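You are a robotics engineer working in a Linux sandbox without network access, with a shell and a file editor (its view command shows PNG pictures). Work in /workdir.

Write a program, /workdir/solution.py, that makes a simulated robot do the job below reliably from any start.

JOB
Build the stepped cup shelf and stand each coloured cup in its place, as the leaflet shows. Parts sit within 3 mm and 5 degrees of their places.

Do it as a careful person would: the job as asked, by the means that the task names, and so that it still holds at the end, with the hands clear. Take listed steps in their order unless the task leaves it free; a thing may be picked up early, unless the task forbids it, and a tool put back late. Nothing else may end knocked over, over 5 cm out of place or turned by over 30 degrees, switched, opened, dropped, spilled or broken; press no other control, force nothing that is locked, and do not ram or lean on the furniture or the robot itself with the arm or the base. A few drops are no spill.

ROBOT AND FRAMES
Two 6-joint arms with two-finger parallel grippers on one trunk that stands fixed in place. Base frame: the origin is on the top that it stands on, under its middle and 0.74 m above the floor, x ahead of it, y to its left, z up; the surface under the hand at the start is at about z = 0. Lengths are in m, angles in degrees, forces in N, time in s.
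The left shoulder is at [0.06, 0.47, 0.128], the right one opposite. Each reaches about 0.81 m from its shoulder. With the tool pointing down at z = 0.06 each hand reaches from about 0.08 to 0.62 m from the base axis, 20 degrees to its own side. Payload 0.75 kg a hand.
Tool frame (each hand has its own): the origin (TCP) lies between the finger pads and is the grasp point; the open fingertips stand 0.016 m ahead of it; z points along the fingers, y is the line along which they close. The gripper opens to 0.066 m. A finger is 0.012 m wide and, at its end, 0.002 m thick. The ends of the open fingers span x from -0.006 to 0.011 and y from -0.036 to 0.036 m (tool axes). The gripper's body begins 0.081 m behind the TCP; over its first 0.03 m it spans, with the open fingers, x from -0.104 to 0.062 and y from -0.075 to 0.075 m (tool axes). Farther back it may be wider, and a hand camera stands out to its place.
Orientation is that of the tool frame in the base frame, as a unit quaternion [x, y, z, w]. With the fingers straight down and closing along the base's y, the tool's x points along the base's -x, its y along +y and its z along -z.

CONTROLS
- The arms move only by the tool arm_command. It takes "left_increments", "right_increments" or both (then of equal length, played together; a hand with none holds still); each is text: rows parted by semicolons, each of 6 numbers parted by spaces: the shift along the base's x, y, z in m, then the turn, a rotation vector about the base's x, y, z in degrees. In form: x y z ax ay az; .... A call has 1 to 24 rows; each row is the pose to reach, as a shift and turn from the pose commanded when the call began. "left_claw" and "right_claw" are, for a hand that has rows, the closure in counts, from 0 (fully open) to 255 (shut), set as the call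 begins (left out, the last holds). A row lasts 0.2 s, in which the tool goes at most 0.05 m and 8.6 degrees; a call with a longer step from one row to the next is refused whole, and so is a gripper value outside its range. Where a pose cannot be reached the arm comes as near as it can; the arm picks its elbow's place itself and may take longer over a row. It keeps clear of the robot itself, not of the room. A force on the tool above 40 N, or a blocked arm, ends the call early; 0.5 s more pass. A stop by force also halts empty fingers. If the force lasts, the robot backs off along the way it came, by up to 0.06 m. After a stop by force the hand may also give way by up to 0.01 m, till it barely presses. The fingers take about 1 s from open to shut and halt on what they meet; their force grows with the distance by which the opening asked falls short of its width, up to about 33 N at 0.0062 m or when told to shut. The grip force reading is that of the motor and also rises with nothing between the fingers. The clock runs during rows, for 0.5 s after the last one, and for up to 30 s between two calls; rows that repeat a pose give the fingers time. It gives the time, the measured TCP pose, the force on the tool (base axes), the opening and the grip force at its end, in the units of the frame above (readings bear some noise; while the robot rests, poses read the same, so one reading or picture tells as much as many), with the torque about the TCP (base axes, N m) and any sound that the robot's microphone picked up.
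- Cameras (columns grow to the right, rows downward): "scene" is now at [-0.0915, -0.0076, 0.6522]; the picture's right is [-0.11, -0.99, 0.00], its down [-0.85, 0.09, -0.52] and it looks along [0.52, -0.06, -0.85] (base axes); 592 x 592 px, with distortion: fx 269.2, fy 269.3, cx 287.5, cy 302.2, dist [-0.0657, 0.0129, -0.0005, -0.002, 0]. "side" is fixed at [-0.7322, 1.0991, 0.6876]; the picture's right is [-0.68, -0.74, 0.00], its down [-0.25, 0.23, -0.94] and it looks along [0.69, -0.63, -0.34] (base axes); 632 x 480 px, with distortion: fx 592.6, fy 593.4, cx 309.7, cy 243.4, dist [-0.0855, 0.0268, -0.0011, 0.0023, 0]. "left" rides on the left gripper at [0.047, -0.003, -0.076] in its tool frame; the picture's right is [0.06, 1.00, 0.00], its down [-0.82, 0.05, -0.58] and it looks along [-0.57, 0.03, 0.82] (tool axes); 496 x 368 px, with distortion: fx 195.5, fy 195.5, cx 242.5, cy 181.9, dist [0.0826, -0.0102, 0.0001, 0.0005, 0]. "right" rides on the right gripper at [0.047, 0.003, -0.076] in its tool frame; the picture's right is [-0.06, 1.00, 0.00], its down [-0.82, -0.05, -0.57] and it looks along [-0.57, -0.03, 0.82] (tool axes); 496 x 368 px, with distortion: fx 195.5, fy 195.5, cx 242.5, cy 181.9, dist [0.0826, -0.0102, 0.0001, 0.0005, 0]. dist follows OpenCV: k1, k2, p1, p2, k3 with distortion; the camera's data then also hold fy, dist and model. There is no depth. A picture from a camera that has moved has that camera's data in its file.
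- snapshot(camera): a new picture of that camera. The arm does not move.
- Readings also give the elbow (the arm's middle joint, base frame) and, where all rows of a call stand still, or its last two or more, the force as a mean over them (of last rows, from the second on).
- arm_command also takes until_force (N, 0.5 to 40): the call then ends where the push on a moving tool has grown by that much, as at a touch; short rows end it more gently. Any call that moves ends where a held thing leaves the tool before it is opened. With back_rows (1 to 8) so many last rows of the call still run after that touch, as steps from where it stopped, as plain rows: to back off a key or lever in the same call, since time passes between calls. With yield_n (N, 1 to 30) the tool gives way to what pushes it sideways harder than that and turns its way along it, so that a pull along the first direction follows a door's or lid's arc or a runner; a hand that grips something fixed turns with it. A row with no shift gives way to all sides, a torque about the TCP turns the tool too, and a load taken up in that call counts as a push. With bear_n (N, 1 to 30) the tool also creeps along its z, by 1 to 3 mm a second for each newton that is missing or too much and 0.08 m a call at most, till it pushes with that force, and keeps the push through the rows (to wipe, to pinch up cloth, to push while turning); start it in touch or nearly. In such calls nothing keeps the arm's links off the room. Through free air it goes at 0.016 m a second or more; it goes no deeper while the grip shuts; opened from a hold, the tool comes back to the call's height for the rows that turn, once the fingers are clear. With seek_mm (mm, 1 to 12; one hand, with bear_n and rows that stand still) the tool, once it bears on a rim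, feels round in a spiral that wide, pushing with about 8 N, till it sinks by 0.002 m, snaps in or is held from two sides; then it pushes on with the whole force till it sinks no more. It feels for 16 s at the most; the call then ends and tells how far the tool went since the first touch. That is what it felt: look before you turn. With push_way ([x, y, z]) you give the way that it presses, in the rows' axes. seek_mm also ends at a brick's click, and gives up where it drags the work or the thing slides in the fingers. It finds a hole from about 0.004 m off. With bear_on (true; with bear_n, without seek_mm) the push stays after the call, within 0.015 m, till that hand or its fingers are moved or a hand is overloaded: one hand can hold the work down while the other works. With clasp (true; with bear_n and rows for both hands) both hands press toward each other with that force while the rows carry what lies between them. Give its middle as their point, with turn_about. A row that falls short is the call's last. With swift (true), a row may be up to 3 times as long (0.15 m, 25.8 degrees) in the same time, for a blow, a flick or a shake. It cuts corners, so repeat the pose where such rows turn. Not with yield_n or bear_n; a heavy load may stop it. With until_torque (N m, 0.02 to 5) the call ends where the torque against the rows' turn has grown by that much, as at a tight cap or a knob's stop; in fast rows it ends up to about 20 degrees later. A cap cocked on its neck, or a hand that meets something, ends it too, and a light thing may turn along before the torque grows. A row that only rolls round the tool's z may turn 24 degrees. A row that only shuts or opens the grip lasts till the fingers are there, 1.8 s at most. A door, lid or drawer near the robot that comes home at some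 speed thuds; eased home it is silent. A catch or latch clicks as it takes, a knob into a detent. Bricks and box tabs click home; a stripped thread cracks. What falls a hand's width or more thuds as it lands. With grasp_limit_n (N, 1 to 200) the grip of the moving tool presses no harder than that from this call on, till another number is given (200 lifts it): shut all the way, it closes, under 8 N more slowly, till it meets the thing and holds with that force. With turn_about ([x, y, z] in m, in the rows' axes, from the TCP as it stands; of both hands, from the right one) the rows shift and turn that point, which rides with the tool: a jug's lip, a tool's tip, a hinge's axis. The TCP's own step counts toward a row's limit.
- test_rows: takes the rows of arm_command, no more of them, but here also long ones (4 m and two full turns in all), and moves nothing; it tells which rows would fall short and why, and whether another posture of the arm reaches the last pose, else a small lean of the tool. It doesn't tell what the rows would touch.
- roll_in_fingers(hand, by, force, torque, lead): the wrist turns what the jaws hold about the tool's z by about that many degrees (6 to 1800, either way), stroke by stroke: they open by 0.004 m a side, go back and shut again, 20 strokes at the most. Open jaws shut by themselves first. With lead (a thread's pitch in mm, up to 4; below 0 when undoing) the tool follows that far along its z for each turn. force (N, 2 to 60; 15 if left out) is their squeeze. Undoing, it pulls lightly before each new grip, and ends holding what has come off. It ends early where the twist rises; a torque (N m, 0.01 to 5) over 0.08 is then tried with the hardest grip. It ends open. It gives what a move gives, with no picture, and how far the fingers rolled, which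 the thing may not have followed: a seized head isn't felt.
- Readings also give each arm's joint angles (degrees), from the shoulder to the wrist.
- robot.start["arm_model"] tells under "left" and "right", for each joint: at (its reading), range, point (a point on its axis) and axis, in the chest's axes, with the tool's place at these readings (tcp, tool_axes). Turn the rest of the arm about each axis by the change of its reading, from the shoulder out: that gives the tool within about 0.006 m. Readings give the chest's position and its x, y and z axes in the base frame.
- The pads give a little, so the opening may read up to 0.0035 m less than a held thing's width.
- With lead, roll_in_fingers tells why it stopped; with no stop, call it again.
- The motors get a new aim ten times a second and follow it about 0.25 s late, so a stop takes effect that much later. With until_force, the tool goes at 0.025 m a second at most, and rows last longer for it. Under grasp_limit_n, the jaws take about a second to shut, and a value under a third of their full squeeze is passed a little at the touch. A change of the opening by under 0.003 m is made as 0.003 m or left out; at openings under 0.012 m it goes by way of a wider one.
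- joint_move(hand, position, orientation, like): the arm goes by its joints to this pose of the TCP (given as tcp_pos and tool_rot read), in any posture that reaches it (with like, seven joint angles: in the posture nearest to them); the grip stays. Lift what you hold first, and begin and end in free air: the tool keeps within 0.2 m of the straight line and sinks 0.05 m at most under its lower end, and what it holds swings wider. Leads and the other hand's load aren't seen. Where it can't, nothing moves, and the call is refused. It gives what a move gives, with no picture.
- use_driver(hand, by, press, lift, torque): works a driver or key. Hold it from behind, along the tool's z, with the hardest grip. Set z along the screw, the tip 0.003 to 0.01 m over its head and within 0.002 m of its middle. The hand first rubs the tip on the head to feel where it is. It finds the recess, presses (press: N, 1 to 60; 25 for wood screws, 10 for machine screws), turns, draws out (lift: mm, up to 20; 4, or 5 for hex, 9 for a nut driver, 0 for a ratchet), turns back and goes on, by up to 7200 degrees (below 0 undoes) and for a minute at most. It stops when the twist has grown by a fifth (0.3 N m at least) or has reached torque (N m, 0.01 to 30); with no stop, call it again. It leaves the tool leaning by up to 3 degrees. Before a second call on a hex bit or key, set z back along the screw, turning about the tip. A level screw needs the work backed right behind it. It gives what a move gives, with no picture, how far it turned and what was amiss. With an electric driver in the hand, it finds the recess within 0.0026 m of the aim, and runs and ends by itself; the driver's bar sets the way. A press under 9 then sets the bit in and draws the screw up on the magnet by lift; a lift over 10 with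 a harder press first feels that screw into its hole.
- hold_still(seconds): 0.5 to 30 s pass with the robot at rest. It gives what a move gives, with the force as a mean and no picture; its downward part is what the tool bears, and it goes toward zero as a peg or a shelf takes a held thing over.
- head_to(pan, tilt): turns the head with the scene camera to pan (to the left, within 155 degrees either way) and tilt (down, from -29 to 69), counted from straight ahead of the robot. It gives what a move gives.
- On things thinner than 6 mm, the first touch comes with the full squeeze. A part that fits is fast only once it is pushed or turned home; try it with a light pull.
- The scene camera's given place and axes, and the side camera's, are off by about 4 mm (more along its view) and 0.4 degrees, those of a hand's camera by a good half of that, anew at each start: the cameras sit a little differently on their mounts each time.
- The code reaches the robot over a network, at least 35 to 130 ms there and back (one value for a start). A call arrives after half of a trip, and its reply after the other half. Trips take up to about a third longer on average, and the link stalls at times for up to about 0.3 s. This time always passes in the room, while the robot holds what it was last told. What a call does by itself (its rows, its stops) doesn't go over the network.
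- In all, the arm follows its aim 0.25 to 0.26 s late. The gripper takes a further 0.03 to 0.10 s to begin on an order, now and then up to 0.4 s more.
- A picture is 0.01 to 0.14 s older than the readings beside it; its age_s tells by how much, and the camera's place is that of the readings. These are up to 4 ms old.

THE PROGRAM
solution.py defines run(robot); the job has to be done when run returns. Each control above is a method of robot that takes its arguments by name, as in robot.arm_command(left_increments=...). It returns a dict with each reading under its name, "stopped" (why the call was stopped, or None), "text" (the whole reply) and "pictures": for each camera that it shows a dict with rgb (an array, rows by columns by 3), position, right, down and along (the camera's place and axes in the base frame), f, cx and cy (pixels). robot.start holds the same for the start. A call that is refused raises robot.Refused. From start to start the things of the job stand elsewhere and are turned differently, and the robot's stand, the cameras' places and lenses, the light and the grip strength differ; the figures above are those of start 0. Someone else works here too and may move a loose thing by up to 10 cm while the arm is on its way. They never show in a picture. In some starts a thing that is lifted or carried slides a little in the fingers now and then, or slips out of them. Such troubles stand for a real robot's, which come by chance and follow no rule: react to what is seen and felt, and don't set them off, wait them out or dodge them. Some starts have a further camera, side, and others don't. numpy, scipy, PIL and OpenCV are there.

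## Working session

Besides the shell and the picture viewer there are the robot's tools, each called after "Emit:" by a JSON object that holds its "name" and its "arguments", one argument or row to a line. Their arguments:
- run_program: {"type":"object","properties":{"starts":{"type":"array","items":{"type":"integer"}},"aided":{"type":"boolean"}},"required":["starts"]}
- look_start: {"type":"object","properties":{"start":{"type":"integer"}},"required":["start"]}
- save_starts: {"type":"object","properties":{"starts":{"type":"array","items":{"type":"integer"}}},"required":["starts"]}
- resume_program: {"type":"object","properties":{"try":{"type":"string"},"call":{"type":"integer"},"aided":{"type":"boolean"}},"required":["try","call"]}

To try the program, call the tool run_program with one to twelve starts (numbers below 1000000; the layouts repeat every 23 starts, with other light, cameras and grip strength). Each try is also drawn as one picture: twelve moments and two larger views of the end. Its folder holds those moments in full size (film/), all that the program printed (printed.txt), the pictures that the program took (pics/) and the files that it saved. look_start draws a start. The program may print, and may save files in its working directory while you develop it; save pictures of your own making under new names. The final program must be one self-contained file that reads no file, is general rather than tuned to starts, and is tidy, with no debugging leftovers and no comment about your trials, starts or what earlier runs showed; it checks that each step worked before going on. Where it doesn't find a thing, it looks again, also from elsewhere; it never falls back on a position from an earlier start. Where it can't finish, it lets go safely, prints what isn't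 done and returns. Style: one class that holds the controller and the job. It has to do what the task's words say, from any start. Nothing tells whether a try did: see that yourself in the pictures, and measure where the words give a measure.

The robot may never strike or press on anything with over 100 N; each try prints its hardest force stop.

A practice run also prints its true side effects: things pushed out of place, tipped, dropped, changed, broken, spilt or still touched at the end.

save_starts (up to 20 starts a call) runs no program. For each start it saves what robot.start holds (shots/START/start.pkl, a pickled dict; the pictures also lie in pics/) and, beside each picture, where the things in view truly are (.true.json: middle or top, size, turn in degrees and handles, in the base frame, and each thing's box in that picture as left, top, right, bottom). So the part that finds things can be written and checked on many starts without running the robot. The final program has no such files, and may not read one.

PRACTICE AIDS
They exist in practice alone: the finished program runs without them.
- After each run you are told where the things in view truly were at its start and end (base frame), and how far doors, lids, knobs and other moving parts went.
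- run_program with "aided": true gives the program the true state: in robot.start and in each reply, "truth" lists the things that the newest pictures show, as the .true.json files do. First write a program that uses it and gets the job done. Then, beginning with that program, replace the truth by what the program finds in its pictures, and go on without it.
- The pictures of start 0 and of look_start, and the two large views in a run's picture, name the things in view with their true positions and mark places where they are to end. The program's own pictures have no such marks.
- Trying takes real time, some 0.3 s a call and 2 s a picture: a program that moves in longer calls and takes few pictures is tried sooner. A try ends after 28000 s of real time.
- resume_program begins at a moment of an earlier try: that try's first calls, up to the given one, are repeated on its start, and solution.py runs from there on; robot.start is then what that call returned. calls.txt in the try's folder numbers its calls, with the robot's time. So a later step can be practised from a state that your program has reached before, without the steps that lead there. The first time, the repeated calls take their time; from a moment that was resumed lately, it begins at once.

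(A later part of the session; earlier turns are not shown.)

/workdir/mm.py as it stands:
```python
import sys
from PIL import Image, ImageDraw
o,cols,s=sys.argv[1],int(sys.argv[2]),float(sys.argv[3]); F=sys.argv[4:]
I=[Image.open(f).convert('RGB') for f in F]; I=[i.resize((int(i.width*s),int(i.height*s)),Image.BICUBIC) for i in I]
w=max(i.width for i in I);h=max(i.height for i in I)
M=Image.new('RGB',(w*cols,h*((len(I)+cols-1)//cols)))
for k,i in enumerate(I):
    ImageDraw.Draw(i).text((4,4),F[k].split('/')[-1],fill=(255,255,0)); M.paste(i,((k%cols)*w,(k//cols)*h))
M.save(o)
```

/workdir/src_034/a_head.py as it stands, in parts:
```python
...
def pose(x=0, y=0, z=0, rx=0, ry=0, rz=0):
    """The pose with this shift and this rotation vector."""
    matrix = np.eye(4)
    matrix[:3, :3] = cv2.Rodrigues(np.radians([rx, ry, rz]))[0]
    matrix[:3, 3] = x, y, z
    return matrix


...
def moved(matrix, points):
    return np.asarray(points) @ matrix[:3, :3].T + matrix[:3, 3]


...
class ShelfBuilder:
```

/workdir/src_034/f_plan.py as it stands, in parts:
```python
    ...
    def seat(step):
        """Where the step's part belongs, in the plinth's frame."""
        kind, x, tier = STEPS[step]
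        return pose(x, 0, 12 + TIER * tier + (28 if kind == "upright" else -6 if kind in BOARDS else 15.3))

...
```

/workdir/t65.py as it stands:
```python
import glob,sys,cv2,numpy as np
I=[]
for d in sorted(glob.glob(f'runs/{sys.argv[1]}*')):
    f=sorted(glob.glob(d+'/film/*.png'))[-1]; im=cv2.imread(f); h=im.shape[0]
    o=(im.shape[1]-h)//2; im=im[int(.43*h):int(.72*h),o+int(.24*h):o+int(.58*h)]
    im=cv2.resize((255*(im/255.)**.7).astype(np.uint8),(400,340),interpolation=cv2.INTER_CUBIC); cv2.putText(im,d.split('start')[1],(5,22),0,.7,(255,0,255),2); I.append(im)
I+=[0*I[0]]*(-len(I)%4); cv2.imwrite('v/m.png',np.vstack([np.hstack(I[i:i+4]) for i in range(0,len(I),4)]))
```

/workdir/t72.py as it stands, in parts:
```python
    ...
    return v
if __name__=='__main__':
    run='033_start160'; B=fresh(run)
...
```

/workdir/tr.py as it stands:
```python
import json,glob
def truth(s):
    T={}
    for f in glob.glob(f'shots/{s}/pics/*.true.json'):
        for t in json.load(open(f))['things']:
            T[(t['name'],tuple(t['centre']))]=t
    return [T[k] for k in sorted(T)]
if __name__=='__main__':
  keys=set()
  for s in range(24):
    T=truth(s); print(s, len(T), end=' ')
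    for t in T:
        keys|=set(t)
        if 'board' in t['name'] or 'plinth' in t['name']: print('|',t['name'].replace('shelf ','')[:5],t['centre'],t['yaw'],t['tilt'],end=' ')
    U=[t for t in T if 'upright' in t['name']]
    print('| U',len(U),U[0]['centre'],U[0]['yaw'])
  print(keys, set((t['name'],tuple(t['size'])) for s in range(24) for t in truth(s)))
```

Emit:
{"name": "run_program", "arguments": {
  "starts": [161,162,163,164,165,166,167,168,169,170,171,174]
}}

```text
start 161: the program ran to its end; ended at 1193 s after 573 calls; force stops 0; side effects: none; picture: runs/034_start161/film.png
truly, at the start (base frame, m): shelf plinth middle [0.257, -0.046, 0.012], turned 2.0 degrees; shelf upright middle [0.423, 0.333, 0.044], turned -93.0 degrees; shelf upright middle [0.42, 0.283, 0.044], turned -93.0 degrees; shelf upright middle [0.417, 0.234, 0.044], turned -93.0 degrees; glazed cup middle [0.085, 0.06, 0.015], turned -143.0 degrees; glazed cup middle [0.319, 0.189, 0.015], turned -2.0 degrees; long shelf board middle [0.399, -0.362, 0.018], turned -4.0 degrees; shelf upright middle [0.414, 0.184, 0.044], turned -93.0 degrees; shelf upright middle [0.511, 0.328, 0.044], turned -93.0 degrees; shelf upright middle [0.508, 0.278, 0.044], turned -93.0 degrees; glazed cup middle [0.333, 0.375, 0.015], turned -89.0 degrees; glazed cup middle [0.291, 0.102, 0.015], turned -134.0 degrees; medium shelf board middle [0.409, -0.549, 0.013], turned 109.0 degrees; shelf upright middle [0.505, 0.228, 0.044], turned -93.0 degrees; shelf upright middle [0.502, 0.178, 0.044], turned -93.0 degrees; glazed cup middle [0.13, 0.292, 0.015], turned -81.0 degrees
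truly, at the end (base frame, m): shelf plinth middle [0.198, 0.044, 0.012], turned -85.0 degrees; shelf upright middle [0.209, -0.066, 0.12], turned 95.0 degrees; shelf upright middle [0.21, -0.088, 0.052], turned 95.0 degrees; shelf upright middle [0.195, 0.073, 0.052], turned 95.0 degrees; glazed cup middle [0.191, 0.124, 0.039], turned -109.0 degrees; glazed cup middle [0.194, 0.092, 0.243], turned -28.0 degrees; long shelf board middle [0.198, 0.043, 0.086], turned -85.0 degrees; shelf upright middle [0.186, 0.175, 0.052], turned 95.0 degrees; shelf upright middle [0.197, 0.051, 0.188], turned -85.0 degrees; shelf upright middle [0.19, 0.131, 0.188], turned -85.0 degrees; glazed cup middle [0.193, 0.088, 0.107], turned -145.0 degrees; glazed cup middle [0.205, -0.021, 0.107], turned -124.0 degrees; medium shelf board middle [0.198, 0.043, 0.154], turned -85.0 degrees; shelf upright middle [0.2, 0.023, 0.12], turned -85.0 degrees; shelf upright middle [0.188, 0.153, 0.12], turned -84.0 degrees; glazed cup middle [0.204, -0.021, 0.175], turned -29.0 degrees
The shelf is built, with the cups in their places.

start 162: the program ran to its end; ended at 1378 s after 794 calls; force stops 0; side effects: none; picture: runs/034_start162/film.png
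truly, at the start (base frame, m): shelf plinth middle [0.32, -0.027, 0.012], turned -92.0 degrees; shelf upright middle [0.395, 0.34, 0.044], turned -87.0 degrees; shelf upright middle [0.397, 0.29, 0.044], turned -87.0 degrees; shelf upright middle [0.4, 0.24, 0.044], turned -87.0 degrees; glazed cup middle [0.604, 0.291, 0.015], turned 127.0 degrees; glazed cup middle [0.171, 0.091, 0.015], turned -159.0 degrees; long shelf board middle [0.158, -0.131, 0.006], turned -95.0 degrees; shelf upright middle [0.403, 0.19, 0.044], turned -87.0 degrees; shelf upright middle [0.482, 0.345, 0.044], turned -87.0 degrees; shelf upright middle [0.485, 0.295, 0.044], turned -87.0 degrees; glazed cup middle [0.268, 0.414, 0.015], turned 25.0 degrees; glazed cup middle [0.451, 0.027, 0.015], turned 59.0 degrees; medium shelf board middle [0.219, -0.43, 0.006], turned -93.0 degrees; shelf upright middle [0.488, 0.245, 0.044], turned -87.0 degrees; shelf upright middle [0.491, 0.195, 0.044], turned -87.0 degrees; glazed cup middle [0.22, 0.233, 0.015], turned 131.0 degrees
truly, at the end (base frame, m): shelf plinth middle [0.202, 0.03, 0.012], turned -91.0 degrees; shelf upright middle [0.201, -0.08, 0.12], turned -91.0 degrees; shelf upright middle [0.2, -0.102, 0.052], turned 89.0 degrees; shelf upright middle [0.202, 0.06, 0.052], turned 89.0 degrees; glazed cup middle [0.203, 0.112, 0.039], turned 83.0 degrees; glazed cup middle [0.201, -0.021, 0.039], turned 126.0 degrees; long shelf board middle [0.202, 0.03, 0.086], turned -91.0 degrees; shelf upright middle [0.204, 0.162, 0.052], turned -91.0 degrees; shelf upright middle [0.203, 0.038, 0.188], turned -91.0 degrees; shelf upright middle [0.204, 0.118, 0.188], turned -91.0 degrees; glazed cup middle [0.202, 0.075, 0.107],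 turned -36.0 degrees; glazed cup middle [0.201, -0.035, 0.107], turned 29.0 degrees; medium shelf board middle [0.203, 0.029, 0.154], turned -91.0 degrees; shelf upright middle [0.202, 0.01, 0.12], turned -91.0 degrees; shelf upright middle [0.204, 0.14, 0.12], turned -91.0 degrees; glazed cup middle [0.201, -0.035, 0.175], turned 113.0 degrees
The shelf is built, with the cups in their places.

start 163: the program ran to its end; ended at 1297 s after 591 calls; force stops 0; side effects: none; picture: runs/034_start163/film.png
truly, at the start (base frame, m): shelf plinth middle [0.34, -0.05, 0.012], turned -90.0 degrees; shelf upright middle [0.419, 0.323, 0.044], turned -90.0 degrees; shelf upright middle [0.419, 0.273, 0.044], turned -90.0 degrees; shelf upright middle [0.42, 0.223, 0.044], turned -90.0 degrees; glazed cup middle [0.214, 0.182, 0.015], turned 175.0 degrees; glazed cup middle [-0.006, 0.097, 0.015], turned -128.0 degrees; long shelf board middle [0.381, -0.35, 0.018], turned -5.0 degrees; shelf upright middle [0.42, 0.173, 0.044], turned -90.0 degrees; shelf upright middle [0.507, 0.323, 0.044], turned -90.0 degrees; shelf upright middle [0.507, 0.273, 0.044], turned -90.0 degrees; glazed cup middle [0.162, 0.079, 0.015], turned 103.0 degrees; glazed cup middle [0.288, 0.193, 0.015], turned -131.0 degrees; medium shelf board middle [0.283, -0.567, 0.006], turned 19.0 degrees; shelf upright middle [0.508, 0.223, 0.044], turned -90.0 degrees; shelf upright middle [0.508, 0.173, 0.044], turned -90.0 degrees; glazed cup middle [0.45, 0.032, 0.015], turned 71.0 degrees
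truly, at the end (base frame, m): shelf plinth middle [0.214, 0.027, 0.012], turned -86.0 degrees; shelf upright middle [0.221, -0.083, 0.12], turned 94.0 degrees; shelf upright middle [0.223, -0.105, 0.052], turned -86.0 degrees; shelf upright middle [0.212, 0.057, 0.052], turned -86.0 degrees; glazed cup middle [0.208, 0.108, 0.039], turned 158.0 degrees; glazed cup middle [0.216, -0.024, 0.039], turned 118.0 degrees; long shelf board middle [0.214, 0.027, 0.086], turned -86.0 degrees; shelf upright middle [0.204, 0.159, 0.052], turned -86.0 degrees; shelf upright middle [0.213, 0.034, 0.188], turned -86.0 degrees; shelf upright middle [0.207, 0.114, 0.188], turned -86.0 degrees; glazed cup middle [0.21, 0.072, 0.107], turned 108.0 degrees; glazed cup middle [0.218, -0.038, 0.107], turned 39.0 degrees; medium shelf board middle [0.213, 0.026, 0.154], turned -86.0 degrees; shelf upright middle [0.215, 0.007, 0.12], turned -86.0 degrees; shelf upright middle [0.206, 0.136, 0.12], turned -86.0 degrees; glazed cup middle [0.218, -0.038, 0.175], turned 45.0 degrees
The shelf is built, with the cups in their places.

start 164: the program ran to its end; ended at 1335 s after 696 calls; force stops 0; side effects: none; picture: runs/034_start164/film.png
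truly, at the start (base frame, m): shelf plinth middle [0.312, 0.018, 0.012], turned -95.0 degrees; shelf upright middle [0.368, 0.395, 0.044], turned -103.0 degrees; shelf upright middle [0.357, 0.346, 0.044], turned -103.0 degrees; shelf upright middle [0.346, 0.297, 0.044], turned -103.0 degrees; glazed cup middle [0.15, -0.037, 0.015], turned 123.0 degrees; glazed cup middle [0.338, 0.5, 0.015], turned 109.0 degrees; long shelf board middle [0.348, -0.312, 0.018], turned 4.0 degrees; shelf upright middle [0.335, 0.249, 0.044], turned -103.0 degrees; shelf upright middle [0.454, 0.375, 0.044], turned -103.0 degrees; shelf upright middle [0.443, 0.327, 0.044], turned -103.0 degrees; glazed cup middle [0.099, 0.15, 0.015], turned 105.0 degrees; glazed cup middle [0.208, 0.415, 0.015], turned -17.0 degrees; medium shelf board middle [0.317, -0.487, 0.014], turned -127.0 degrees; shelf upright middle [0.432, 0.278, 0.044], turned -103.0 degrees; shelf upright middle [0.421, 0.229, 0.044], turned -103.0 degrees; glazed cup middle [0.06, 0.222, 0.015], turned -154.0 degrees
truly, at the end (base frame, m): shelf plinth middle [0.213, 0.037, 0.012], turned -86.0 degrees; shelf upright middle [0.206, 0.124, 0.188], turned 94.0 degrees; shelf upright middle [0.214, 0.016, 0.12], turned 94.0 degrees; shelf upright middle [0.221, -0.095, 0.052], turned 94.0 degrees; glazed cup middle [0.208, 0.117, 0.039], turned 138.0 degrees; glazed cup middle [0.209, 0.084, 0.243], turned 43.0 degrees; long shelf board middle [0.213, 0.036, 0.086], turned -86.0 degrees; shelf upright middle [0.204, 0.168, 0.052], turned 94.0 degrees; shelf upright middle [0.211, 0.044, 0.188], turned -86.0 degrees; shelf upright middle [0.22, -0.074, 0.12], turned 94.0 degrees; glazed cup middle [0.21, 0.081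, 0.107], turned 172.0 degrees; glazed cup middle [0.218, -0.028, 0.107], turned -74.0 degrees; medium shelf board middle [0.212, 0.036, 0.154], turned -86.0 degrees; shelf upright middle [0.205, 0.146, 0.12], turned 94.0 degrees; shelf upright middle [0.211, 0.066, 0.052], turned 94.0 degrees; glazed cup middle [0.217, -0.029, 0.175], turned -62.0 degrees
The shelf is built, with the cups in their places.

start 165: the program ran to its end; ended at 1258 s after 594 calls; force stops 0; side effects: none; picture: runs/034_start165/film.png
truly, at the start (base frame, m): shelf plinth middle [0.339, -0.028, 0.012], turned -91.0 degrees; shelf upright middle [0.43, 0.325, 0.044], turned -89.0 degrees; shelf upright middle [0.431, 0.275, 0.044], turned -89.0 degrees; shelf upright middle [0.432, 0.225, 0.044], turned -89.0 degrees; glazed cup middle [0.249, 0.184, 0.015], turned 13.0 degrees; glazed cup middle [0.203, 0.101, 0.015], turned 103.0 degrees; long shelf board middle [0.435, -0.564, 0.006], turned 9.0 degrees; shelf upright middle [0.433, 0.175, 0.044], turned -89.0 degrees; shelf upright middle [0.518, 0.326, 0.044], turned -89.0 degrees; shelf upright middle [0.519, 0.276, 0.044], turned -89.0 degrees; glazed cup middle [0.456, -0.104, 0.015], turned -142.0 degrees; glazed cup middle [0.457, 0.054, 0.015], turned 32.0 degrees; medium shelf board middle [0.331, -0.247, 0.018], turned -6.0 degrees; shelf upright middle [0.52, 0.227, 0.044], turned -89.0 degrees; shelf upright middle [0.521, 0.177, 0.044], turned -89.0 degrees; glazed cup middle [0.231, 0.02, 0.015], turned 71.0 degrees
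truly, at the end (base frame, m): shelf plinth middle [0.18, 0.03, 0.012], turned -82.0 degrees; shelf upright middle [0.184, 0.01, 0.12], turned -82.0 degrees; shelf upright middle [0.199, -0.101, 0.052], turned -82.0 degrees; shelf upright middle [0.176, 0.059, 0.052], turned -82.0 degrees; glazed cup middle [0.169, 0.111, 0.039], turned 50.0 degrees; glazed cup middle [0.188, -0.021, 0.039], turned 18.0 degrees; long shelf board middle [0.181, 0.03, 0.086], turned -82.0 degrees; shelf upright middle [0.162, 0.16, 0.052], turned -82.0 degrees; shelf upright middle [0.179, 0.037, 0.188], turned -82.0 degrees; shelf upright middle [0.168, 0.117, 0.188], turned -82.0 degrees; glazed cup middle [0.175, 0.074, 0.107], turned -102.0 degrees; glazed cup middle [0.19, -0.033, 0.107], turned -7.0 degrees; medium shelf board middle [0.181, 0.029, 0.154], turned -82.0 degrees; shelf upright middle [0.197, -0.079, 0.12], turned -82.0 degrees; shelf upright middle [0.165, 0.138, 0.12], turned -82.0 degrees; glazed cup middle [0.189, -0.035, 0.175], turned -16.0 degrees
The shelf is built, with the cups in their places.

start 166: the program ran to its end; ended at 1277 s after 952 calls; force stops 0; side effects: none; picture: runs/034_start166/film.png
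truly, at the start (base frame, m): shelf plinth middle [0.244, -0.084, 0.012], turned 39.0 degrees; shelf upright middle [0.405, 0.324, 0.044], turned -83.0 degrees; shelf upright middle [0.411, 0.274, 0.044], turned -83.0 degrees; shelf upright middle [0.417, 0.224, 0.044], turned -83.0 degrees; glazed cup middle [0.212, 0.106, 0.015], turned -17.0 degrees; glazed cup middle [0.066, 0.316, 0.015], turned 154.0 degrees; long shelf board middle [0.32, -0.375, 0.018], turned -3.0 degrees; shelf upright middle [0.422, 0.175, 0.044], turned -83.0 degrees; shelf upright middle [0.493, 0.334, 0.044], turned -83.0 degrees; shelf upright middle [0.498, 0.284, 0.044], turned -83.0 degrees; glazed cup middle [0.305, 0.125, 0.015], turned -36.0 degrees; glazed cup middle [0.183, 0.38, 0.015], turned 29.0 degrees; medium shelf board middle [0.456, -0.475, 0.013], turned 5.0 degrees; shelf upright middle [0.504, 0.234, 0.044], turned -83.0 degrees; shelf upright middle [0.51, 0.185, 0.044], turned -83.0 degrees; glazed cup middle [0.34, 0.46, 0.015], turned 56.0 degrees
truly, at the end (base frame, m): shelf plinth middle [0.181, 0.047, 0.012], turned 90.0 degrees; shelf upright middle [0.181, 0.066, 0.12], turned -90.0 degrees; shelf upright middle [0.182, 0.179, 0.052], turned -90.0 degrees; shelf upright middle [0.181, 0.017, 0.052], turned -90.0 degrees; glazed cup middle [0.18, -0.034, 0.039], turned -34.0 degrees; glazed cup middle [0.181, -0.002, 0.243], turned -154.0 degrees; long shelf board middle [0.181, 0.046, 0.086], turned 90.0 degrees; shelf upright middle [0.18, -0.085, 0.052], turned -90.0 degrees; shelf upright middle [0.181, 0.038, 0.188], turned -90.0 degrees; shelf upright middle [0.181, -0.042, 0.188], turned -90.0 degrees; glazed cup middle [0.18, 0.001, 0.107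], turned -81.0 degrees; glazed cup middle [0.181, 0.111, 0.107], turned -32.0 degrees; medium shelf board middle [0.181, 0.046, 0.154], turned 90.0 degrees; shelf upright middle [0.181, 0.156, 0.12], turned -90.0 degrees; shelf upright middle [0.181, -0.064, 0.12], turned -90.0 degrees; glazed cup middle [0.182, 0.111, 0.175], turned 9.0 degrees
The shelf is built, with the cups in their places.

start 167: the program ran to its end; ended at 1339 s after 616 calls; force stops 0; side effects: none; picture: runs/034_start167/film.png
truly, at the start (base frame, m): shelf plinth middle [0.226, -0.008, 0.012], turned -13.0 degrees; shelf upright middle [0.346, 0.275, 0.044], turned -88.0 degrees; shelf upright middle [0.349, 0.225, 0.044], turned -88.0 degrees; shelf upright middle [0.351, 0.175, 0.044], turned -88.0 degrees; glazed cup middle [0.361, 0.367, 0.015], turned 111.0 degrees; glazed cup middle [0.145, 0.303, 0.015], turned 177.0 degrees; long shelf board middle [0.287, -0.308, 0.018], turned 1.0 degrees; shelf upright middle [0.353, 0.125, 0.044], turned -88.0 degrees; shelf upright middle [0.434, 0.279, 0.044], turned -88.0 degrees; shelf upright middle [0.436, 0.229, 0.044], turned -88.0 degrees; glazed cup middle [0.238, 0.199, 0.015], turned -158.0 degrees; glazed cup middle [0.651, 0.192, 0.015], turned -166.0 degrees; medium shelf board middle [0.309, -0.475, 0.018], turned 15.0 degrees; shelf upright middle [0.439, 0.179, 0.044], turned -88.0 degrees; shelf upright middle [0.441, 0.129, 0.044], turned -88.0 degrees; glazed cup middle [0.448, 0.367, 0.015], turned 11.0 degrees
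truly, at the end (base frame, m): shelf plinth middle [0.198, 0.03, 0.012], turned -91.0 degrees; shelf upright middle [0.196, -0.08, 0.12], turned -91.0 degrees; shelf upright middle [0.196, -0.102, 0.052], turned 89.0 degrees; shelf upright middle [0.199, 0.06, 0.052], turned 89.0 degrees; glazed cup middle [0.2, 0.112, 0.039], turned 66.0 degrees; glazed cup middle [0.2, 0.078, 0.243], turned 175.0 degrees; long shelf board middle [0.198, 0.03, 0.086], turned -91.0 degrees; shelf upright middle [0.201, 0.162, 0.052], turned -91.0 degrees; shelf upright middle [0.199, 0.038, 0.188], turned 89.0 degrees; shelf upright middle [0.201, 0.118, 0.188], turned -91.0 degrees; glazed cup middle [0.199, 0.075, 0.107], turned 160.0 degrees; glazed cup middle [0.197, -0.036, 0.107], turned -106.0 degrees; medium shelf board middle [0.199, 0.03, 0.154], turned -91.0 degrees; shelf upright middle [0.198, 0.01, 0.12], turned -91.0 degrees; shelf upright middle [0.2, 0.14, 0.12], turned -91.0 degrees; glazed cup middle [0.199, -0.035, 0.175], turned 25.0 degrees
The shelf is built, with the cups in their places.

start 168: the program ran to its end; ended at 1319 s after 642 calls; force stops 0; side effects: none; picture: runs/034_start168/film.png
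truly, at the start (base frame, m): shelf plinth middle [0.34, -0.05, 0.012], turned -90.0 degrees; shelf upright middle [0.361, 0.306, 0.044], turned -87.0 degrees; shelf upright middle [0.364, 0.256, 0.044], turned -87.0 degrees; shelf upright middle [0.366, 0.206, 0.044], turned -87.0 degrees; glazed cup middle [0.228, 0.339, 0.015], turned 56.0 degrees; glazed cup middle [0.148, 0.092, 0.015], turned -83.0 degrees; long shelf board middle [0.235, -0.258, 0.006], turned -88.0 degrees; shelf upright middle [0.369, 0.156, 0.044], turned -87.0 degrees; shelf upright middle [0.449, 0.311, 0.044], turned -87.0 degrees; shelf upright middle [0.452, 0.261, 0.044], turned -87.0 degrees; glazed cup middle [0.359, 0.411, 0.015], turned -155.0 degrees; glazed cup middle [0.125, 0.301, 0.015], turned -96.0 degrees; medium shelf board middle [0.438, -0.502, 0.013], turned -170.0 degrees; shelf upright middle [0.454, 0.211, 0.044], turned -87.0 degrees; shelf upright middle [0.457, 0.161, 0.044], turned -87.0 degrees; glazed cup middle [0.225, -0.052, 0.015], turned -17.0 degrees
truly, at the end (base frame, m): shelf plinth middle [0.199, 0.03, 0.012], turned -90.0 degrees; shelf upright middle [0.199, -0.081, 0.12], turned 90.0 degrees; shelf upright middle [0.199, -0.102, 0.052], turned 90.0 degrees; shelf upright middle [0.2, 0.06, 0.052], turned 90.0 degrees; glazed cup middle [0.2, 0.112, 0.039], turned 25.0 degrees; glazed cup middle [0.2, 0.078, 0.243], turned 6.0 degrees; long shelf board middle [0.2, 0.029, 0.086], turned -90.0 degrees; shelf upright middle [0.2, 0.162, 0.052], turned 90.0 degrees; shelf upright middle [0.2, 0.037, 0.188], turned 89.0 degrees; shelf upright middle [0.201, 0.118, 0.188], turned -90.0 degrees; glazed cup middle [0.2, 0.075, 0.107], turned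 -158.0 degrees; glazed cup middle [0.2, -0.036, 0.107], turned -67.0 degrees; medium shelf board middle [0.2, 0.029, 0.154], turned -90.0 degrees; shelf upright middle [0.2, 0.01, 0.12], turned -90.0 degrees; shelf upright middle [0.201, 0.14, 0.12], turned -90.0 degrees; glazed cup middle [0.2, -0.034, 0.175], turned 57.0 degrees
The shelf is built, with the cups in their places.

start 169: the program ran to its end; ended at 1516 s after 826 calls; force stops 0; side effects: none; picture: runs/034_start169/film.png
truly, at the start (base frame, m): shelf plinth middle [0.278, -0.006, 0.012], turned -178.0 degrees; shelf upright middle [0.37, 0.345, 0.044], turned -106.0 degrees; shelf upright middle [0.356, 0.296, 0.044], turned -106.0 degrees; shelf upright middle [0.343, 0.248, 0.044], turned -106.0 degrees; glazed cup middle [0.624, 0.261, 0.015], turned -62.0 degrees; glazed cup middle [0.047, 0.313, 0.015], turned -27.0 degrees; long shelf board middle [0.297, -0.13, 0.006], turned 0.0 degrees; shelf upright middle [0.329, 0.2, 0.044], turned -106.0 degrees; shelf upright middle [0.455, 0.32, 0.044], turned -106.0 degrees; shelf upright middle [0.441, 0.272, 0.044], turned -106.0 degrees; glazed cup middle [0.179, 0.109, 0.015], turned 3.0 degrees; glazed cup middle [0.374, 0.421, 0.015], turned -14.0 degrees; medium shelf board middle [0.325, -0.52, 0.013], turned -50.0 degrees; shelf upright middle [0.427, 0.224, 0.044], turned -106.0 degrees; shelf upright middle [0.413, 0.176, 0.044], turned -106.0 degrees; glazed cup middle [0.29, 0.1, 0.015], turned 85.0 degrees
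truly, at the end (base frame, m): shelf plinth middle [0.204, 0.047, 0.012], turned 88.0 degrees; shelf upright middle [0.201, -0.042, 0.188], turned 88.0 degrees; shelf upright middle [0.204, 0.066, 0.12], turned -92.0 degrees; shelf upright middle [0.203, 0.017, 0.052], turned -92.0 degrees; glazed cup middle [0.202, -0.034, 0.039], turned -136.0 degrees; glazed cup middle [0.202, -0.002, 0.243], turned -87.0 degrees; long shelf board middle [0.204, 0.046, 0.086], turned 88.0 degrees; shelf upright middle [0.2, -0.085, 0.052], turned -92.0 degrees; shelf upright middle [0.203, 0.038, 0.188], turned 88.0 degrees; shelf upright middle [0.207, 0.156, 0.12], turned -92.0 degrees; glazed cup middle [0.203, 0.001, 0.107], turned 33.0 degrees; glazed cup middle [0.206, 0.113, 0.107], turned -45.0 degrees; medium shelf board middle [0.204, 0.046, 0.154], turned 88.0 degrees; shelf upright middle [0.2, -0.064, 0.12], turned 88.0 degrees; shelf upright middle [0.208, 0.179, 0.052], turned -92.0 degrees; glazed cup middle [0.206, 0.111, 0.175], turned -67.0 degrees
The shelf is built, with the cups in their places.

start 170: the program ran to its end; ended at 1211 s after 585 calls; force stops 0; side effects: none; picture: runs/034_start170/film.png
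truly, at the start (base frame, m): shelf plinth middle [0.297, -0.039, 0.012], turned -107.0 degrees; shelf upright middle [0.347, 0.315, 0.044], turned -90.0 degrees; shelf upright middle [0.347, 0.265, 0.044], turned -90.0 degrees; shelf upright middle [0.346, 0.215, 0.044], turned -90.0 degrees; glazed cup middle [0.569, 0.311, 0.015], turned -163.0 degrees; glazed cup middle [0.442, 0.085, 0.015], turned -147.0 degrees; long shelf board middle [0.364, -0.39, 0.018], turned -1.0 degrees; shelf upright middle [0.346, 0.165, 0.044], turned -90.0 degrees; shelf upright middle [0.435, 0.314, 0.044], turned -90.0 degrees; shelf upright middle [0.435, 0.264, 0.044], turned -90.0 degrees; glazed cup middle [0.06, 0.274, 0.015], turned 152.0 degrees; glazed cup middle [0.177, 0.29, 0.015], turned 64.0 degrees; medium shelf board middle [0.42, -0.533, 0.016], turned -29.0 degrees; shelf upright middle [0.434, 0.214, 0.044], turned -90.0 degrees; shelf upright middle [0.434, 0.164, 0.044], turned -90.0 degrees; glazed cup middle [0.252, 0.232, 0.015], turned -172.0 degrees
truly, at the end (base frame, m): shelf plinth middle [0.194, 0.029, 0.012], turned -88.0 degrees; shelf upright middle [0.198, -0.081, 0.12], turned 92.0 degrees; shelf upright middle [0.188, 0.139, 0.12], turned -88.0 degrees; shelf upright middle [0.192, 0.059, 0.052], turned 93.0 degrees; glazed cup middle [0.191, 0.11, 0.039], turned 109.0 degrees; glazed cup middle [0.195, -0.022, 0.039], turned -145.0 degrees; long shelf board middle [0.193, 0.029, 0.086], turned -88.0 degrees; shelf upright middle [0.188, 0.161, 0.052], turned 92.0 degrees; shelf upright middle [0.192, 0.036, 0.188], turned 92.0 degrees; shelf upright middle [0.189, 0.117, 0.188], turned 92.0 degrees; glazed cup middle [0.191, 0.073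, 0.107], turned 169.0 degrees; glazed cup middle [0.197, -0.036, 0.107], turned 51.0 degrees; medium shelf board middle [0.193, 0.029, 0.154], turned -88.0 degrees; shelf upright middle [0.194, 0.009, 0.12], turned -87.0 degrees; shelf upright middle [0.199, -0.103, 0.052], turned -88.0 degrees; glazed cup middle [0.195, -0.036, 0.175], turned -153.0 degrees
The shelf is built, with the cups in their places.

start 171: the program ran to its end; ended at 1307 s after 568 calls; force stops 0; side effects: none; picture: runs/034_start171/film.png
truly, at the start (base frame, m): shelf plinth middle [0.348, -0.148, 0.012], turned -88.0 degrees; shelf upright middle [0.337, 0.287, 0.044], turned -91.0 degrees; shelf upright middle [0.337, 0.237, 0.044], turned -91.0 degrees; shelf upright middle [0.336, 0.187, 0.044], turned -91.0 degrees; glazed cup middle [0.579, 0.298, 0.015], turned -179.0 degrees; glazed cup middle [0.189, 0.089, 0.015], turned 101.0 degrees; long shelf board middle [0.355, -0.475, 0.018], turned 0.0 degrees; shelf upright middle [0.336, 0.137, 0.044], turned -91.0 degrees; shelf upright middle [0.425, 0.286, 0.044], turned -91.0 degrees; shelf upright middle [0.425, 0.236, 0.044], turned -91.0 degrees; glazed cup middle [0.145, -0.157, 0.015], turned -55.0 degrees; glazed cup middle [0.23, -0.134, 0.015], turned -120.0 degrees; medium shelf board middle [0.262, -0.65, 0.006], turned 125.0 degrees; shelf upright middle [0.424, 0.186, 0.044], turned -91.0 degrees; shelf upright middle [0.424, 0.136, 0.044], turned -91.0 degrees; glazed cup middle [0.461, -0.072, 0.015], turned 23.0 degrees
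truly, at the end (base frame, m): shelf plinth middle [0.187, 0.027, 0.012], turned -89.0 degrees; shelf upright middle [0.19, -0.084, 0.12], turned 91.0 degrees; shelf upright middle [0.19, -0.106, 0.052], turned 91.0 degrees; shelf upright middle [0.186, 0.056, 0.052], turned 91.0 degrees; glazed cup middle [0.185, 0.108, 0.039], turned 123.0 degrees; glazed cup middle [0.188, -0.025, 0.039], turned 88.0 degrees; long shelf board middle [0.187, 0.026, 0.086], turned -89.0 degrees; shelf upright middle [0.184, 0.158, 0.052], turned 91.0 degrees; shelf upright middle [0.187, 0.034, 0.188], turned 91.0 degrees; shelf upright middle [0.185, 0.114, 0.188], turned 91.0 degrees; glazed cup middle [0.186, 0.072, 0.107], turned 36.0 degrees; glazed cup middle [0.189, -0.04, 0.107], turned -179.0 degrees; medium shelf board middle [0.187, 0.026, 0.154], turned -89.0 degrees; shelf upright middle [0.188, 0.006, 0.12], turned -89.0 degrees; shelf upright middle [0.184, 0.136, 0.12], turned -89.0 degrees; glazed cup middle [0.189, -0.04, 0.175], turned 53.0 degrees
The shelf is built, with the cups in their places.

start 174: the program ran to its end; ended at 1285 s after 616 calls; force stops 0; side effects: none; picture: runs/034_start174/film.png
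truly, at the start (base frame, m): shelf plinth middle [0.236, -0.097, 0.012], turned -2.0 degrees; shelf upright middle [0.336, 0.411, 0.044], turned -111.0 degrees; shelf upright middle [0.318, 0.364, 0.044], turned -111.0 degrees; shelf upright middle [0.3, 0.317, 0.044], turned -111.0 degrees; glazed cup middle [0.512, 0.298, 0.015], turned -130.0 degrees; glazed cup middle [0.038, 0.086, 0.015], turned 178.0 degrees; long shelf board middle [0.338, -0.31, 0.018], turned 1.0 degrees; shelf upright middle [0.282, 0.271, 0.044], turned -111.0 degrees; shelf upright middle [0.418, 0.379, 0.044], turned -111.0 degrees; shelf upright middle [0.4, 0.332, 0.044], turned -111.0 degrees; glazed cup middle [0.301, 0.141, 0.015], turned 8.0 degrees; glazed cup middle [0.193, 0.039, 0.015], turned 174.0 degrees; medium shelf board middle [0.452, -0.488, 0.006], turned -102.0 degrees; shelf upright middle [0.382, 0.286, 0.044], turned -111.0 degrees; shelf upright middle [0.364, 0.239, 0.044], turned -111.0 degrees; glazed cup middle [0.043, 0.252, 0.015], turned 179.0 degrees
truly, at the end (base frame, m): shelf plinth middle [0.18, 0.03, 0.012], turned -84.0 degrees; shelf upright middle [0.17, 0.117, 0.188], turned 96.0 degrees; shelf upright middle [0.181, 0.01, 0.12], turned 96.0 degrees; shelf upright middle [0.193, -0.101, 0.052], turned -84.0 degrees; glazed cup middle [0.171, 0.111, 0.039], turned 148.0 degrees; glazed cup middle [0.184, -0.021, 0.039], turned -123.0 degrees; long shelf board middle [0.179, 0.03, 0.086], turned -84.0 degrees; shelf upright middle [0.167, 0.161, 0.052], turned -84.0 degrees; shelf upright middle [0.178, 0.038, 0.188], turned -84.0 degrees; shelf upright middle [0.19, -0.08, 0.12], turned 96.0 degrees; glazed cup middle [0.175, 0.074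, 0.107], turned -16.0 degrees; glazed cup middle [0.186, -0.036, 0.107], turned -135.0 degrees; medium shelf board middle [0.179, 0.03, 0.154], turned -84.0 degrees; shelf upright middle [0.168, 0.139, 0.12], turned 96.0 degrees; shelf upright middle [0.177, 0.06, 0.052], turned 96.0 degrees; glazed cup middle [0.186, -0.034, 0.175], turned -86.0 degrees
The shelf is built, with the cups in their places.
```

```bash
cd /workdir && export OMP_NUM_THREADS=1 && cat > t77.py <<'E'
from dev import *
# start: plinth x y yaw; wood x y z ...; cups x y z ...
D={161:("198 44 -85","209 -66 120 210 -88 52 195 73 52 198 43 86 186 175 52 197 51 188 190 131 188 198 43 154 200 23 120 188 153 120","191 124 39 194 92 243 193 88 107 205 -21 107 204 -21 175"),
162:("202 30 -91","201 -80 120 200 -102 52 202 60 52 202 30 86 204 162 52 203 38 188 204 118 188 203 29 154 202 10 120 204 140 120","203 112 39 201 -21 39 202 75 107 201 -35 107 201 -35 175"),
163:("214 27 -86","221 -83 120 223 -105 52 212 57 52 214 27 86 204 159 52 213 34 188 207 114 188 213 26 154 215 7 120 206 136 120","208 108 39 216 -24 39 210 72 107 218 -38 107 218 -38 175"),
164:("213 37 -86","206 124 188 214 16 120 221 -95 52 213 36 86 204 168 52 211 44 188 220 -74 120 212 36 154 205 146 120 211 66 52","208 117 39 209 84 243 210 81 107 218 -28 107 217 -29 175"),
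165:("180 30 -82","184 10 120 199 -101 52 176 59 52 181 30 86 162 160 52 179 37 188 168 117 188 181 29 154 197 -79 120 165 138 120","169 111 39 188 -21 39 175 74 107 190 -33 107 189 -35 175"),
166:("181 47 90","181 66 120 182 179 52 181 17 52 181 46 86 180 -85 52 181 38 188 181 -42 188 181 46 154 181 156 120 181 -64 120","180 -34 39 181 -2 243 180 1 107 181 111 107 182 111 175"),
167:("198 30 -91","196 -80 120 196 -102 52 199 60 52 198 30 86 201 162 52 199 38 188 201 118 188 199 30 154 198 10 120 200 140 120","200 112 39 200 78 243 199 75 107 197 -36 107 199 -35 175"),
168:("199 30 -90","199 -81 120 199 -102 52 200 60 52 200 29 86 200 162 52 200 37 188 201 118 188 200 29 154 200 10 120 201 140 120","200 112 39 200 78 243 200 75 107 200 -36 107 200 -34 175"),
169:("204 47 88","201 -42 188 204 66 120 203 17 52 204 46 86 200 -85 52 203 38 188 207 156 120 204 46 154 200 -64 120 208 179 52","202 -34 39 202 -2 243 203 1 107 206 113 107 206 111 175"),
170:("194 29 -88","198 -81 120 188 139 120 192 59 52 193 29 86 188 161 52 192 36 188 189 117 188 193 29 154 194 9 120 199 -103 52","191 110 39 195 -22 39 191 73 107 197 -36 107 195 -36 175"),
171:("187 27 -89","190 -84 120 190 -106 52 186 56 52 187 26 86 184 158 52 187 34 188 185 114 188 187 26 154 188 6 120 184 136 120","185 108 39 188 -25 39 186 72 107 189 -40 107 189 -40 175"),
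174:("180 30 -84","170 117 188 181 10 120 193 -101 52 179 30 86 167 161 52 178 38 188 190 -80 120 179 30 154 168 139 120 177 60 52","171 111 39 184 -21 39 175 74 107 186 -36 107 186 -34 175")}
def report(D):
    S=np.array([ShelfBuilder.seat(i)[:3,3] for i in range(17)])
    for s,(p,w,c) in D.items():
        p,w,c=(np.array(x.split(),float) for x in (p,w,c))
        def E(P,X): return np.array([norm(moved(inv(P),x)-S,axis=1).min() for x in X.reshape(-1,3)])
        P=min((pose(p[0],p[1],12,rz=p[2]+a) for a in np.arange(-.5,.51,.1)),key=lambda P:(E(P,w)**2).sum())
        print(s,'wood %.1f cups %.1f'%(E(P,w).max(),E(P,c).max()))
if __name__=='__main__': report(D)
E
python3 t77.py; python3 t65.py 034; grep -c "held thing" runs/034*/calls.txt | tr '\n' ' '; head -5 runs/034_start166/calls.txt; for d in runs/034*; do echo $d $(ls $d/pics | grep -c 'scene.png') $(grep -c test_rows $d/calls.txt) $(grep -c joint_move $d/calls.txt); done
```

```text
161 wood 1.1 cups 1.2
162 wood 1.4 cups 1.1
163 wood 1.4 cups 1.7
164 wood 1.8 cups 1.3
165 wood 1.4 cups 1.6
166 wood 1.1 cups 1.3
167 wood 1.2 cups 2.4
168 wood 1.4 cups 1.9
169 wood 1.3 cups 1.2
170 wood 1.9 cups 1.9
171 wood 1.1 cups 2.1
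174 wood 1.3 cups 1.5
runs/034_start161/calls.txt:0 runs/034_start162/calls.txt:0 runs/034_start163/calls.txt:0 runs/034_start164/calls.txt:0 runs/034_start165/calls.txt:0 runs/034_start166/calls.txt:0 runs/034_start167/calls.txt:0 runs/034_start168/calls.txt:0 runs/034_start169/calls.txt:0 runs/034_start170/calls.txt:0 runs/034_start171/calls.txt:0 runs/034_start174/calls.txt:0 1 1.4 s head_to
2 6.9 s arm_command
3 11.5 s arm_command
4 16.9 s arm_command
5 19.7 s arm_command
runs/034_start161 2 31 1
runs/034_start162 2 184 1
runs/034_start163 2 19 0
runs/034_start164 3 153 0
runs/034_start165 2 29 0
runs/034_start166 2 401 0
runs/034_start167 4 21 0
runs/034_start168 2 60 0
runs/034_start169 4 187 0
runs/034_start170 2 52 0
runs/034_start171 2 0 0
runs/034_start174 5 40 0
```

View /workdir/v/m.png

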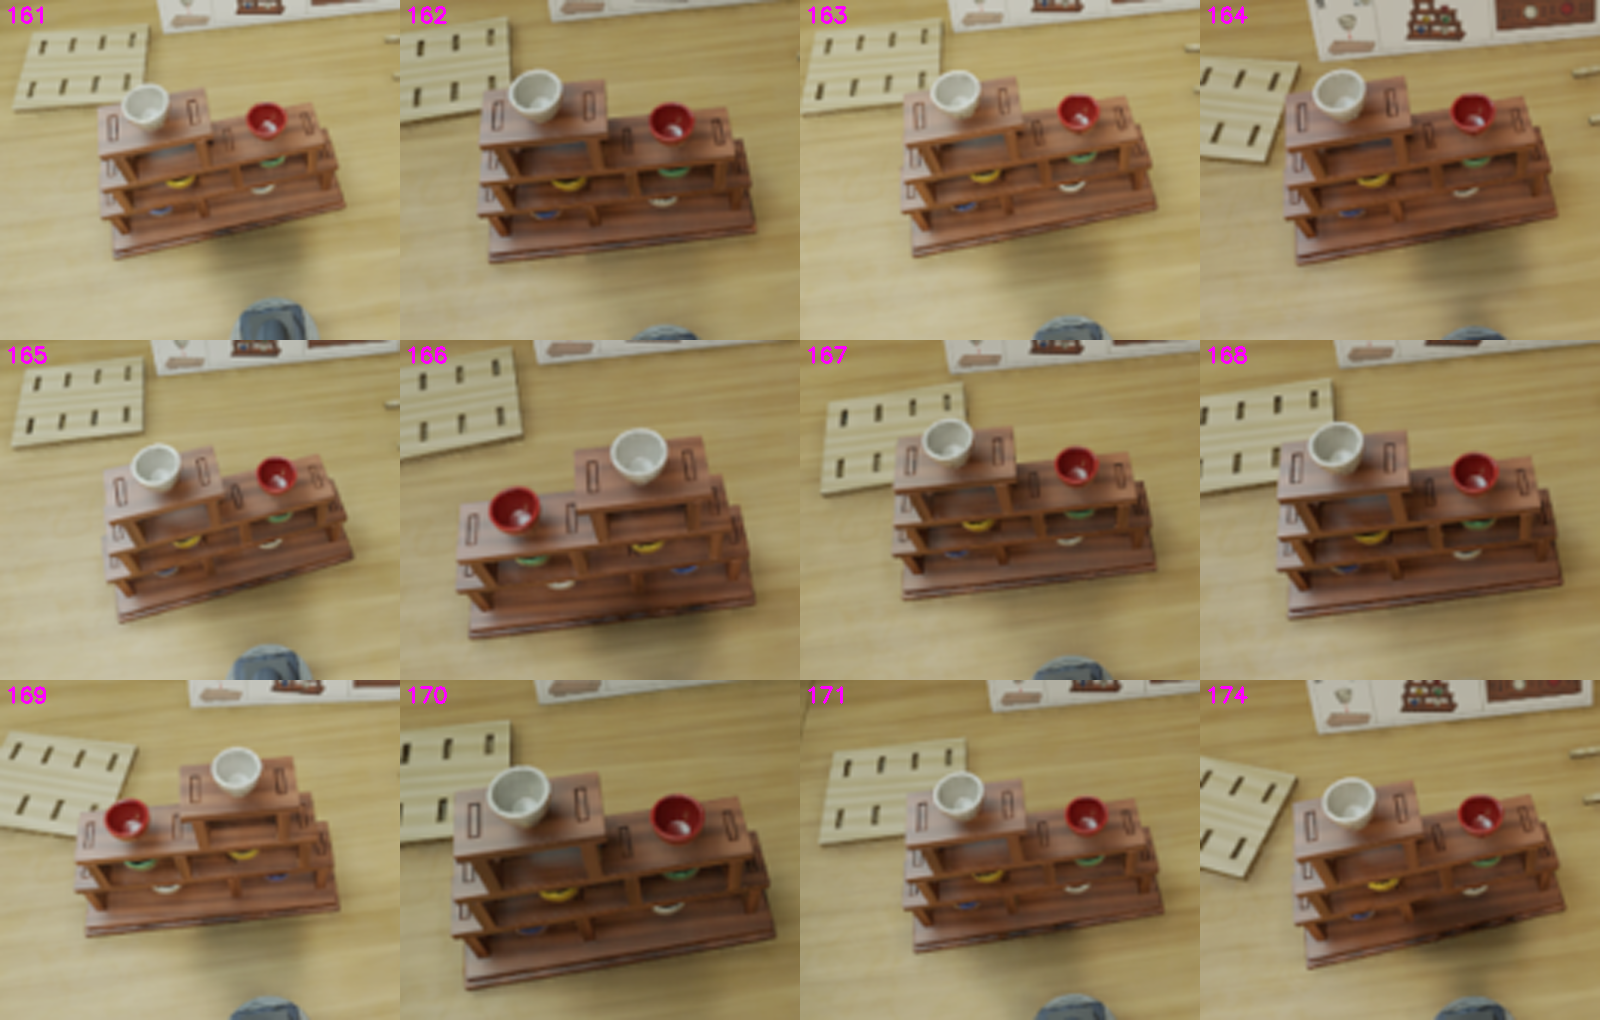

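```bash
cd /workdir && for s in 161 162; do d=runs/034_start$s; n=$(grep joint_move $d/calls.txt | cut -d' ' -f1); echo $s $n; awk -v n=$n '$1>n-22 && $1<=n+2' $d/calls.txt | grep -v test_rows | tr '\n' ';'; echo; python3 - $d $n <<'E'
import sys,glob,json
d,n=sys.argv[1],int(sys.argv[2])
calls=[l.split() for l in open(d+'/calls.txt')]
snaps=[int(c[0]) for c in calls if c[-1]=='snapshot']
P=sorted(glob.glob(d+'/pics/*.png'),key=lambda f:int(f.split('/')[-1].split('_')[0]))
P=[f for f in P if not f.split('/')[-1].startswith('000')]
k=sum(s<n for s in snaps)
print(len(snaps),len(P),P[k-3:k+3])
open('/tmp/l%s'%d[-3:],'w').write(' '.join(P[k-2:k+2]))
E
done; python3 mm.py v/m.png 4 1 $(cat /tmp/l161) $(cat /tmp/l162)
```

```text
161 61
40 113.4 s arm_command;41 115.6 s arm_command;42 123.4 s arm_command;43 128.8 s arm_command;44 131.2 s arm_command;45 131.2 s snapshot;46 132.7 s arm_command;47 134.3 s arm_command;48 135.7 s arm_command;49 137.0 s arm_command;50 138.8 s arm_command;51 139.7 s arm_command;52 145.1 s arm_command;53 147.9 s arm_command;54 149.3 s arm_command;55 150.5 s arm_command;56 152.2 s arm_command;57 154.6 s arm_command;58 155.9 s arm_command;59 161.6 s arm_command;60 165.4 s arm_command;61 166.2 s joint_move;62 171.6 s arm_command;63 174.0 s arm_command;
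105 105 ['runs/034_start161/pics/042_left.png', 'runs/034_start161/pics/050_left.png', 'runs/034_start161/pics/061_left.png', 'runs/034_start161/pics/084_left.png', 'runs/034_start161/pics/098_left.png', 'runs/034_start161/pics/102_left.png']
162 283
281 322.9 s arm_command;282 324.7 s arm_command;283 325.5 s joint_move;284 330.9 s arm_command;285 332.6 s arm_command;
127 127 ['runs/034_start162/pics/207_right.png', 'runs/034_start162/pics/212_right.png', 'runs/034_start162/pics/215_right.png', 'runs/034_start162/pics/314_right.png', 'runs/034_start162/pics/318_right.png', 'runs/034_start162/pics/327_right.png']
```

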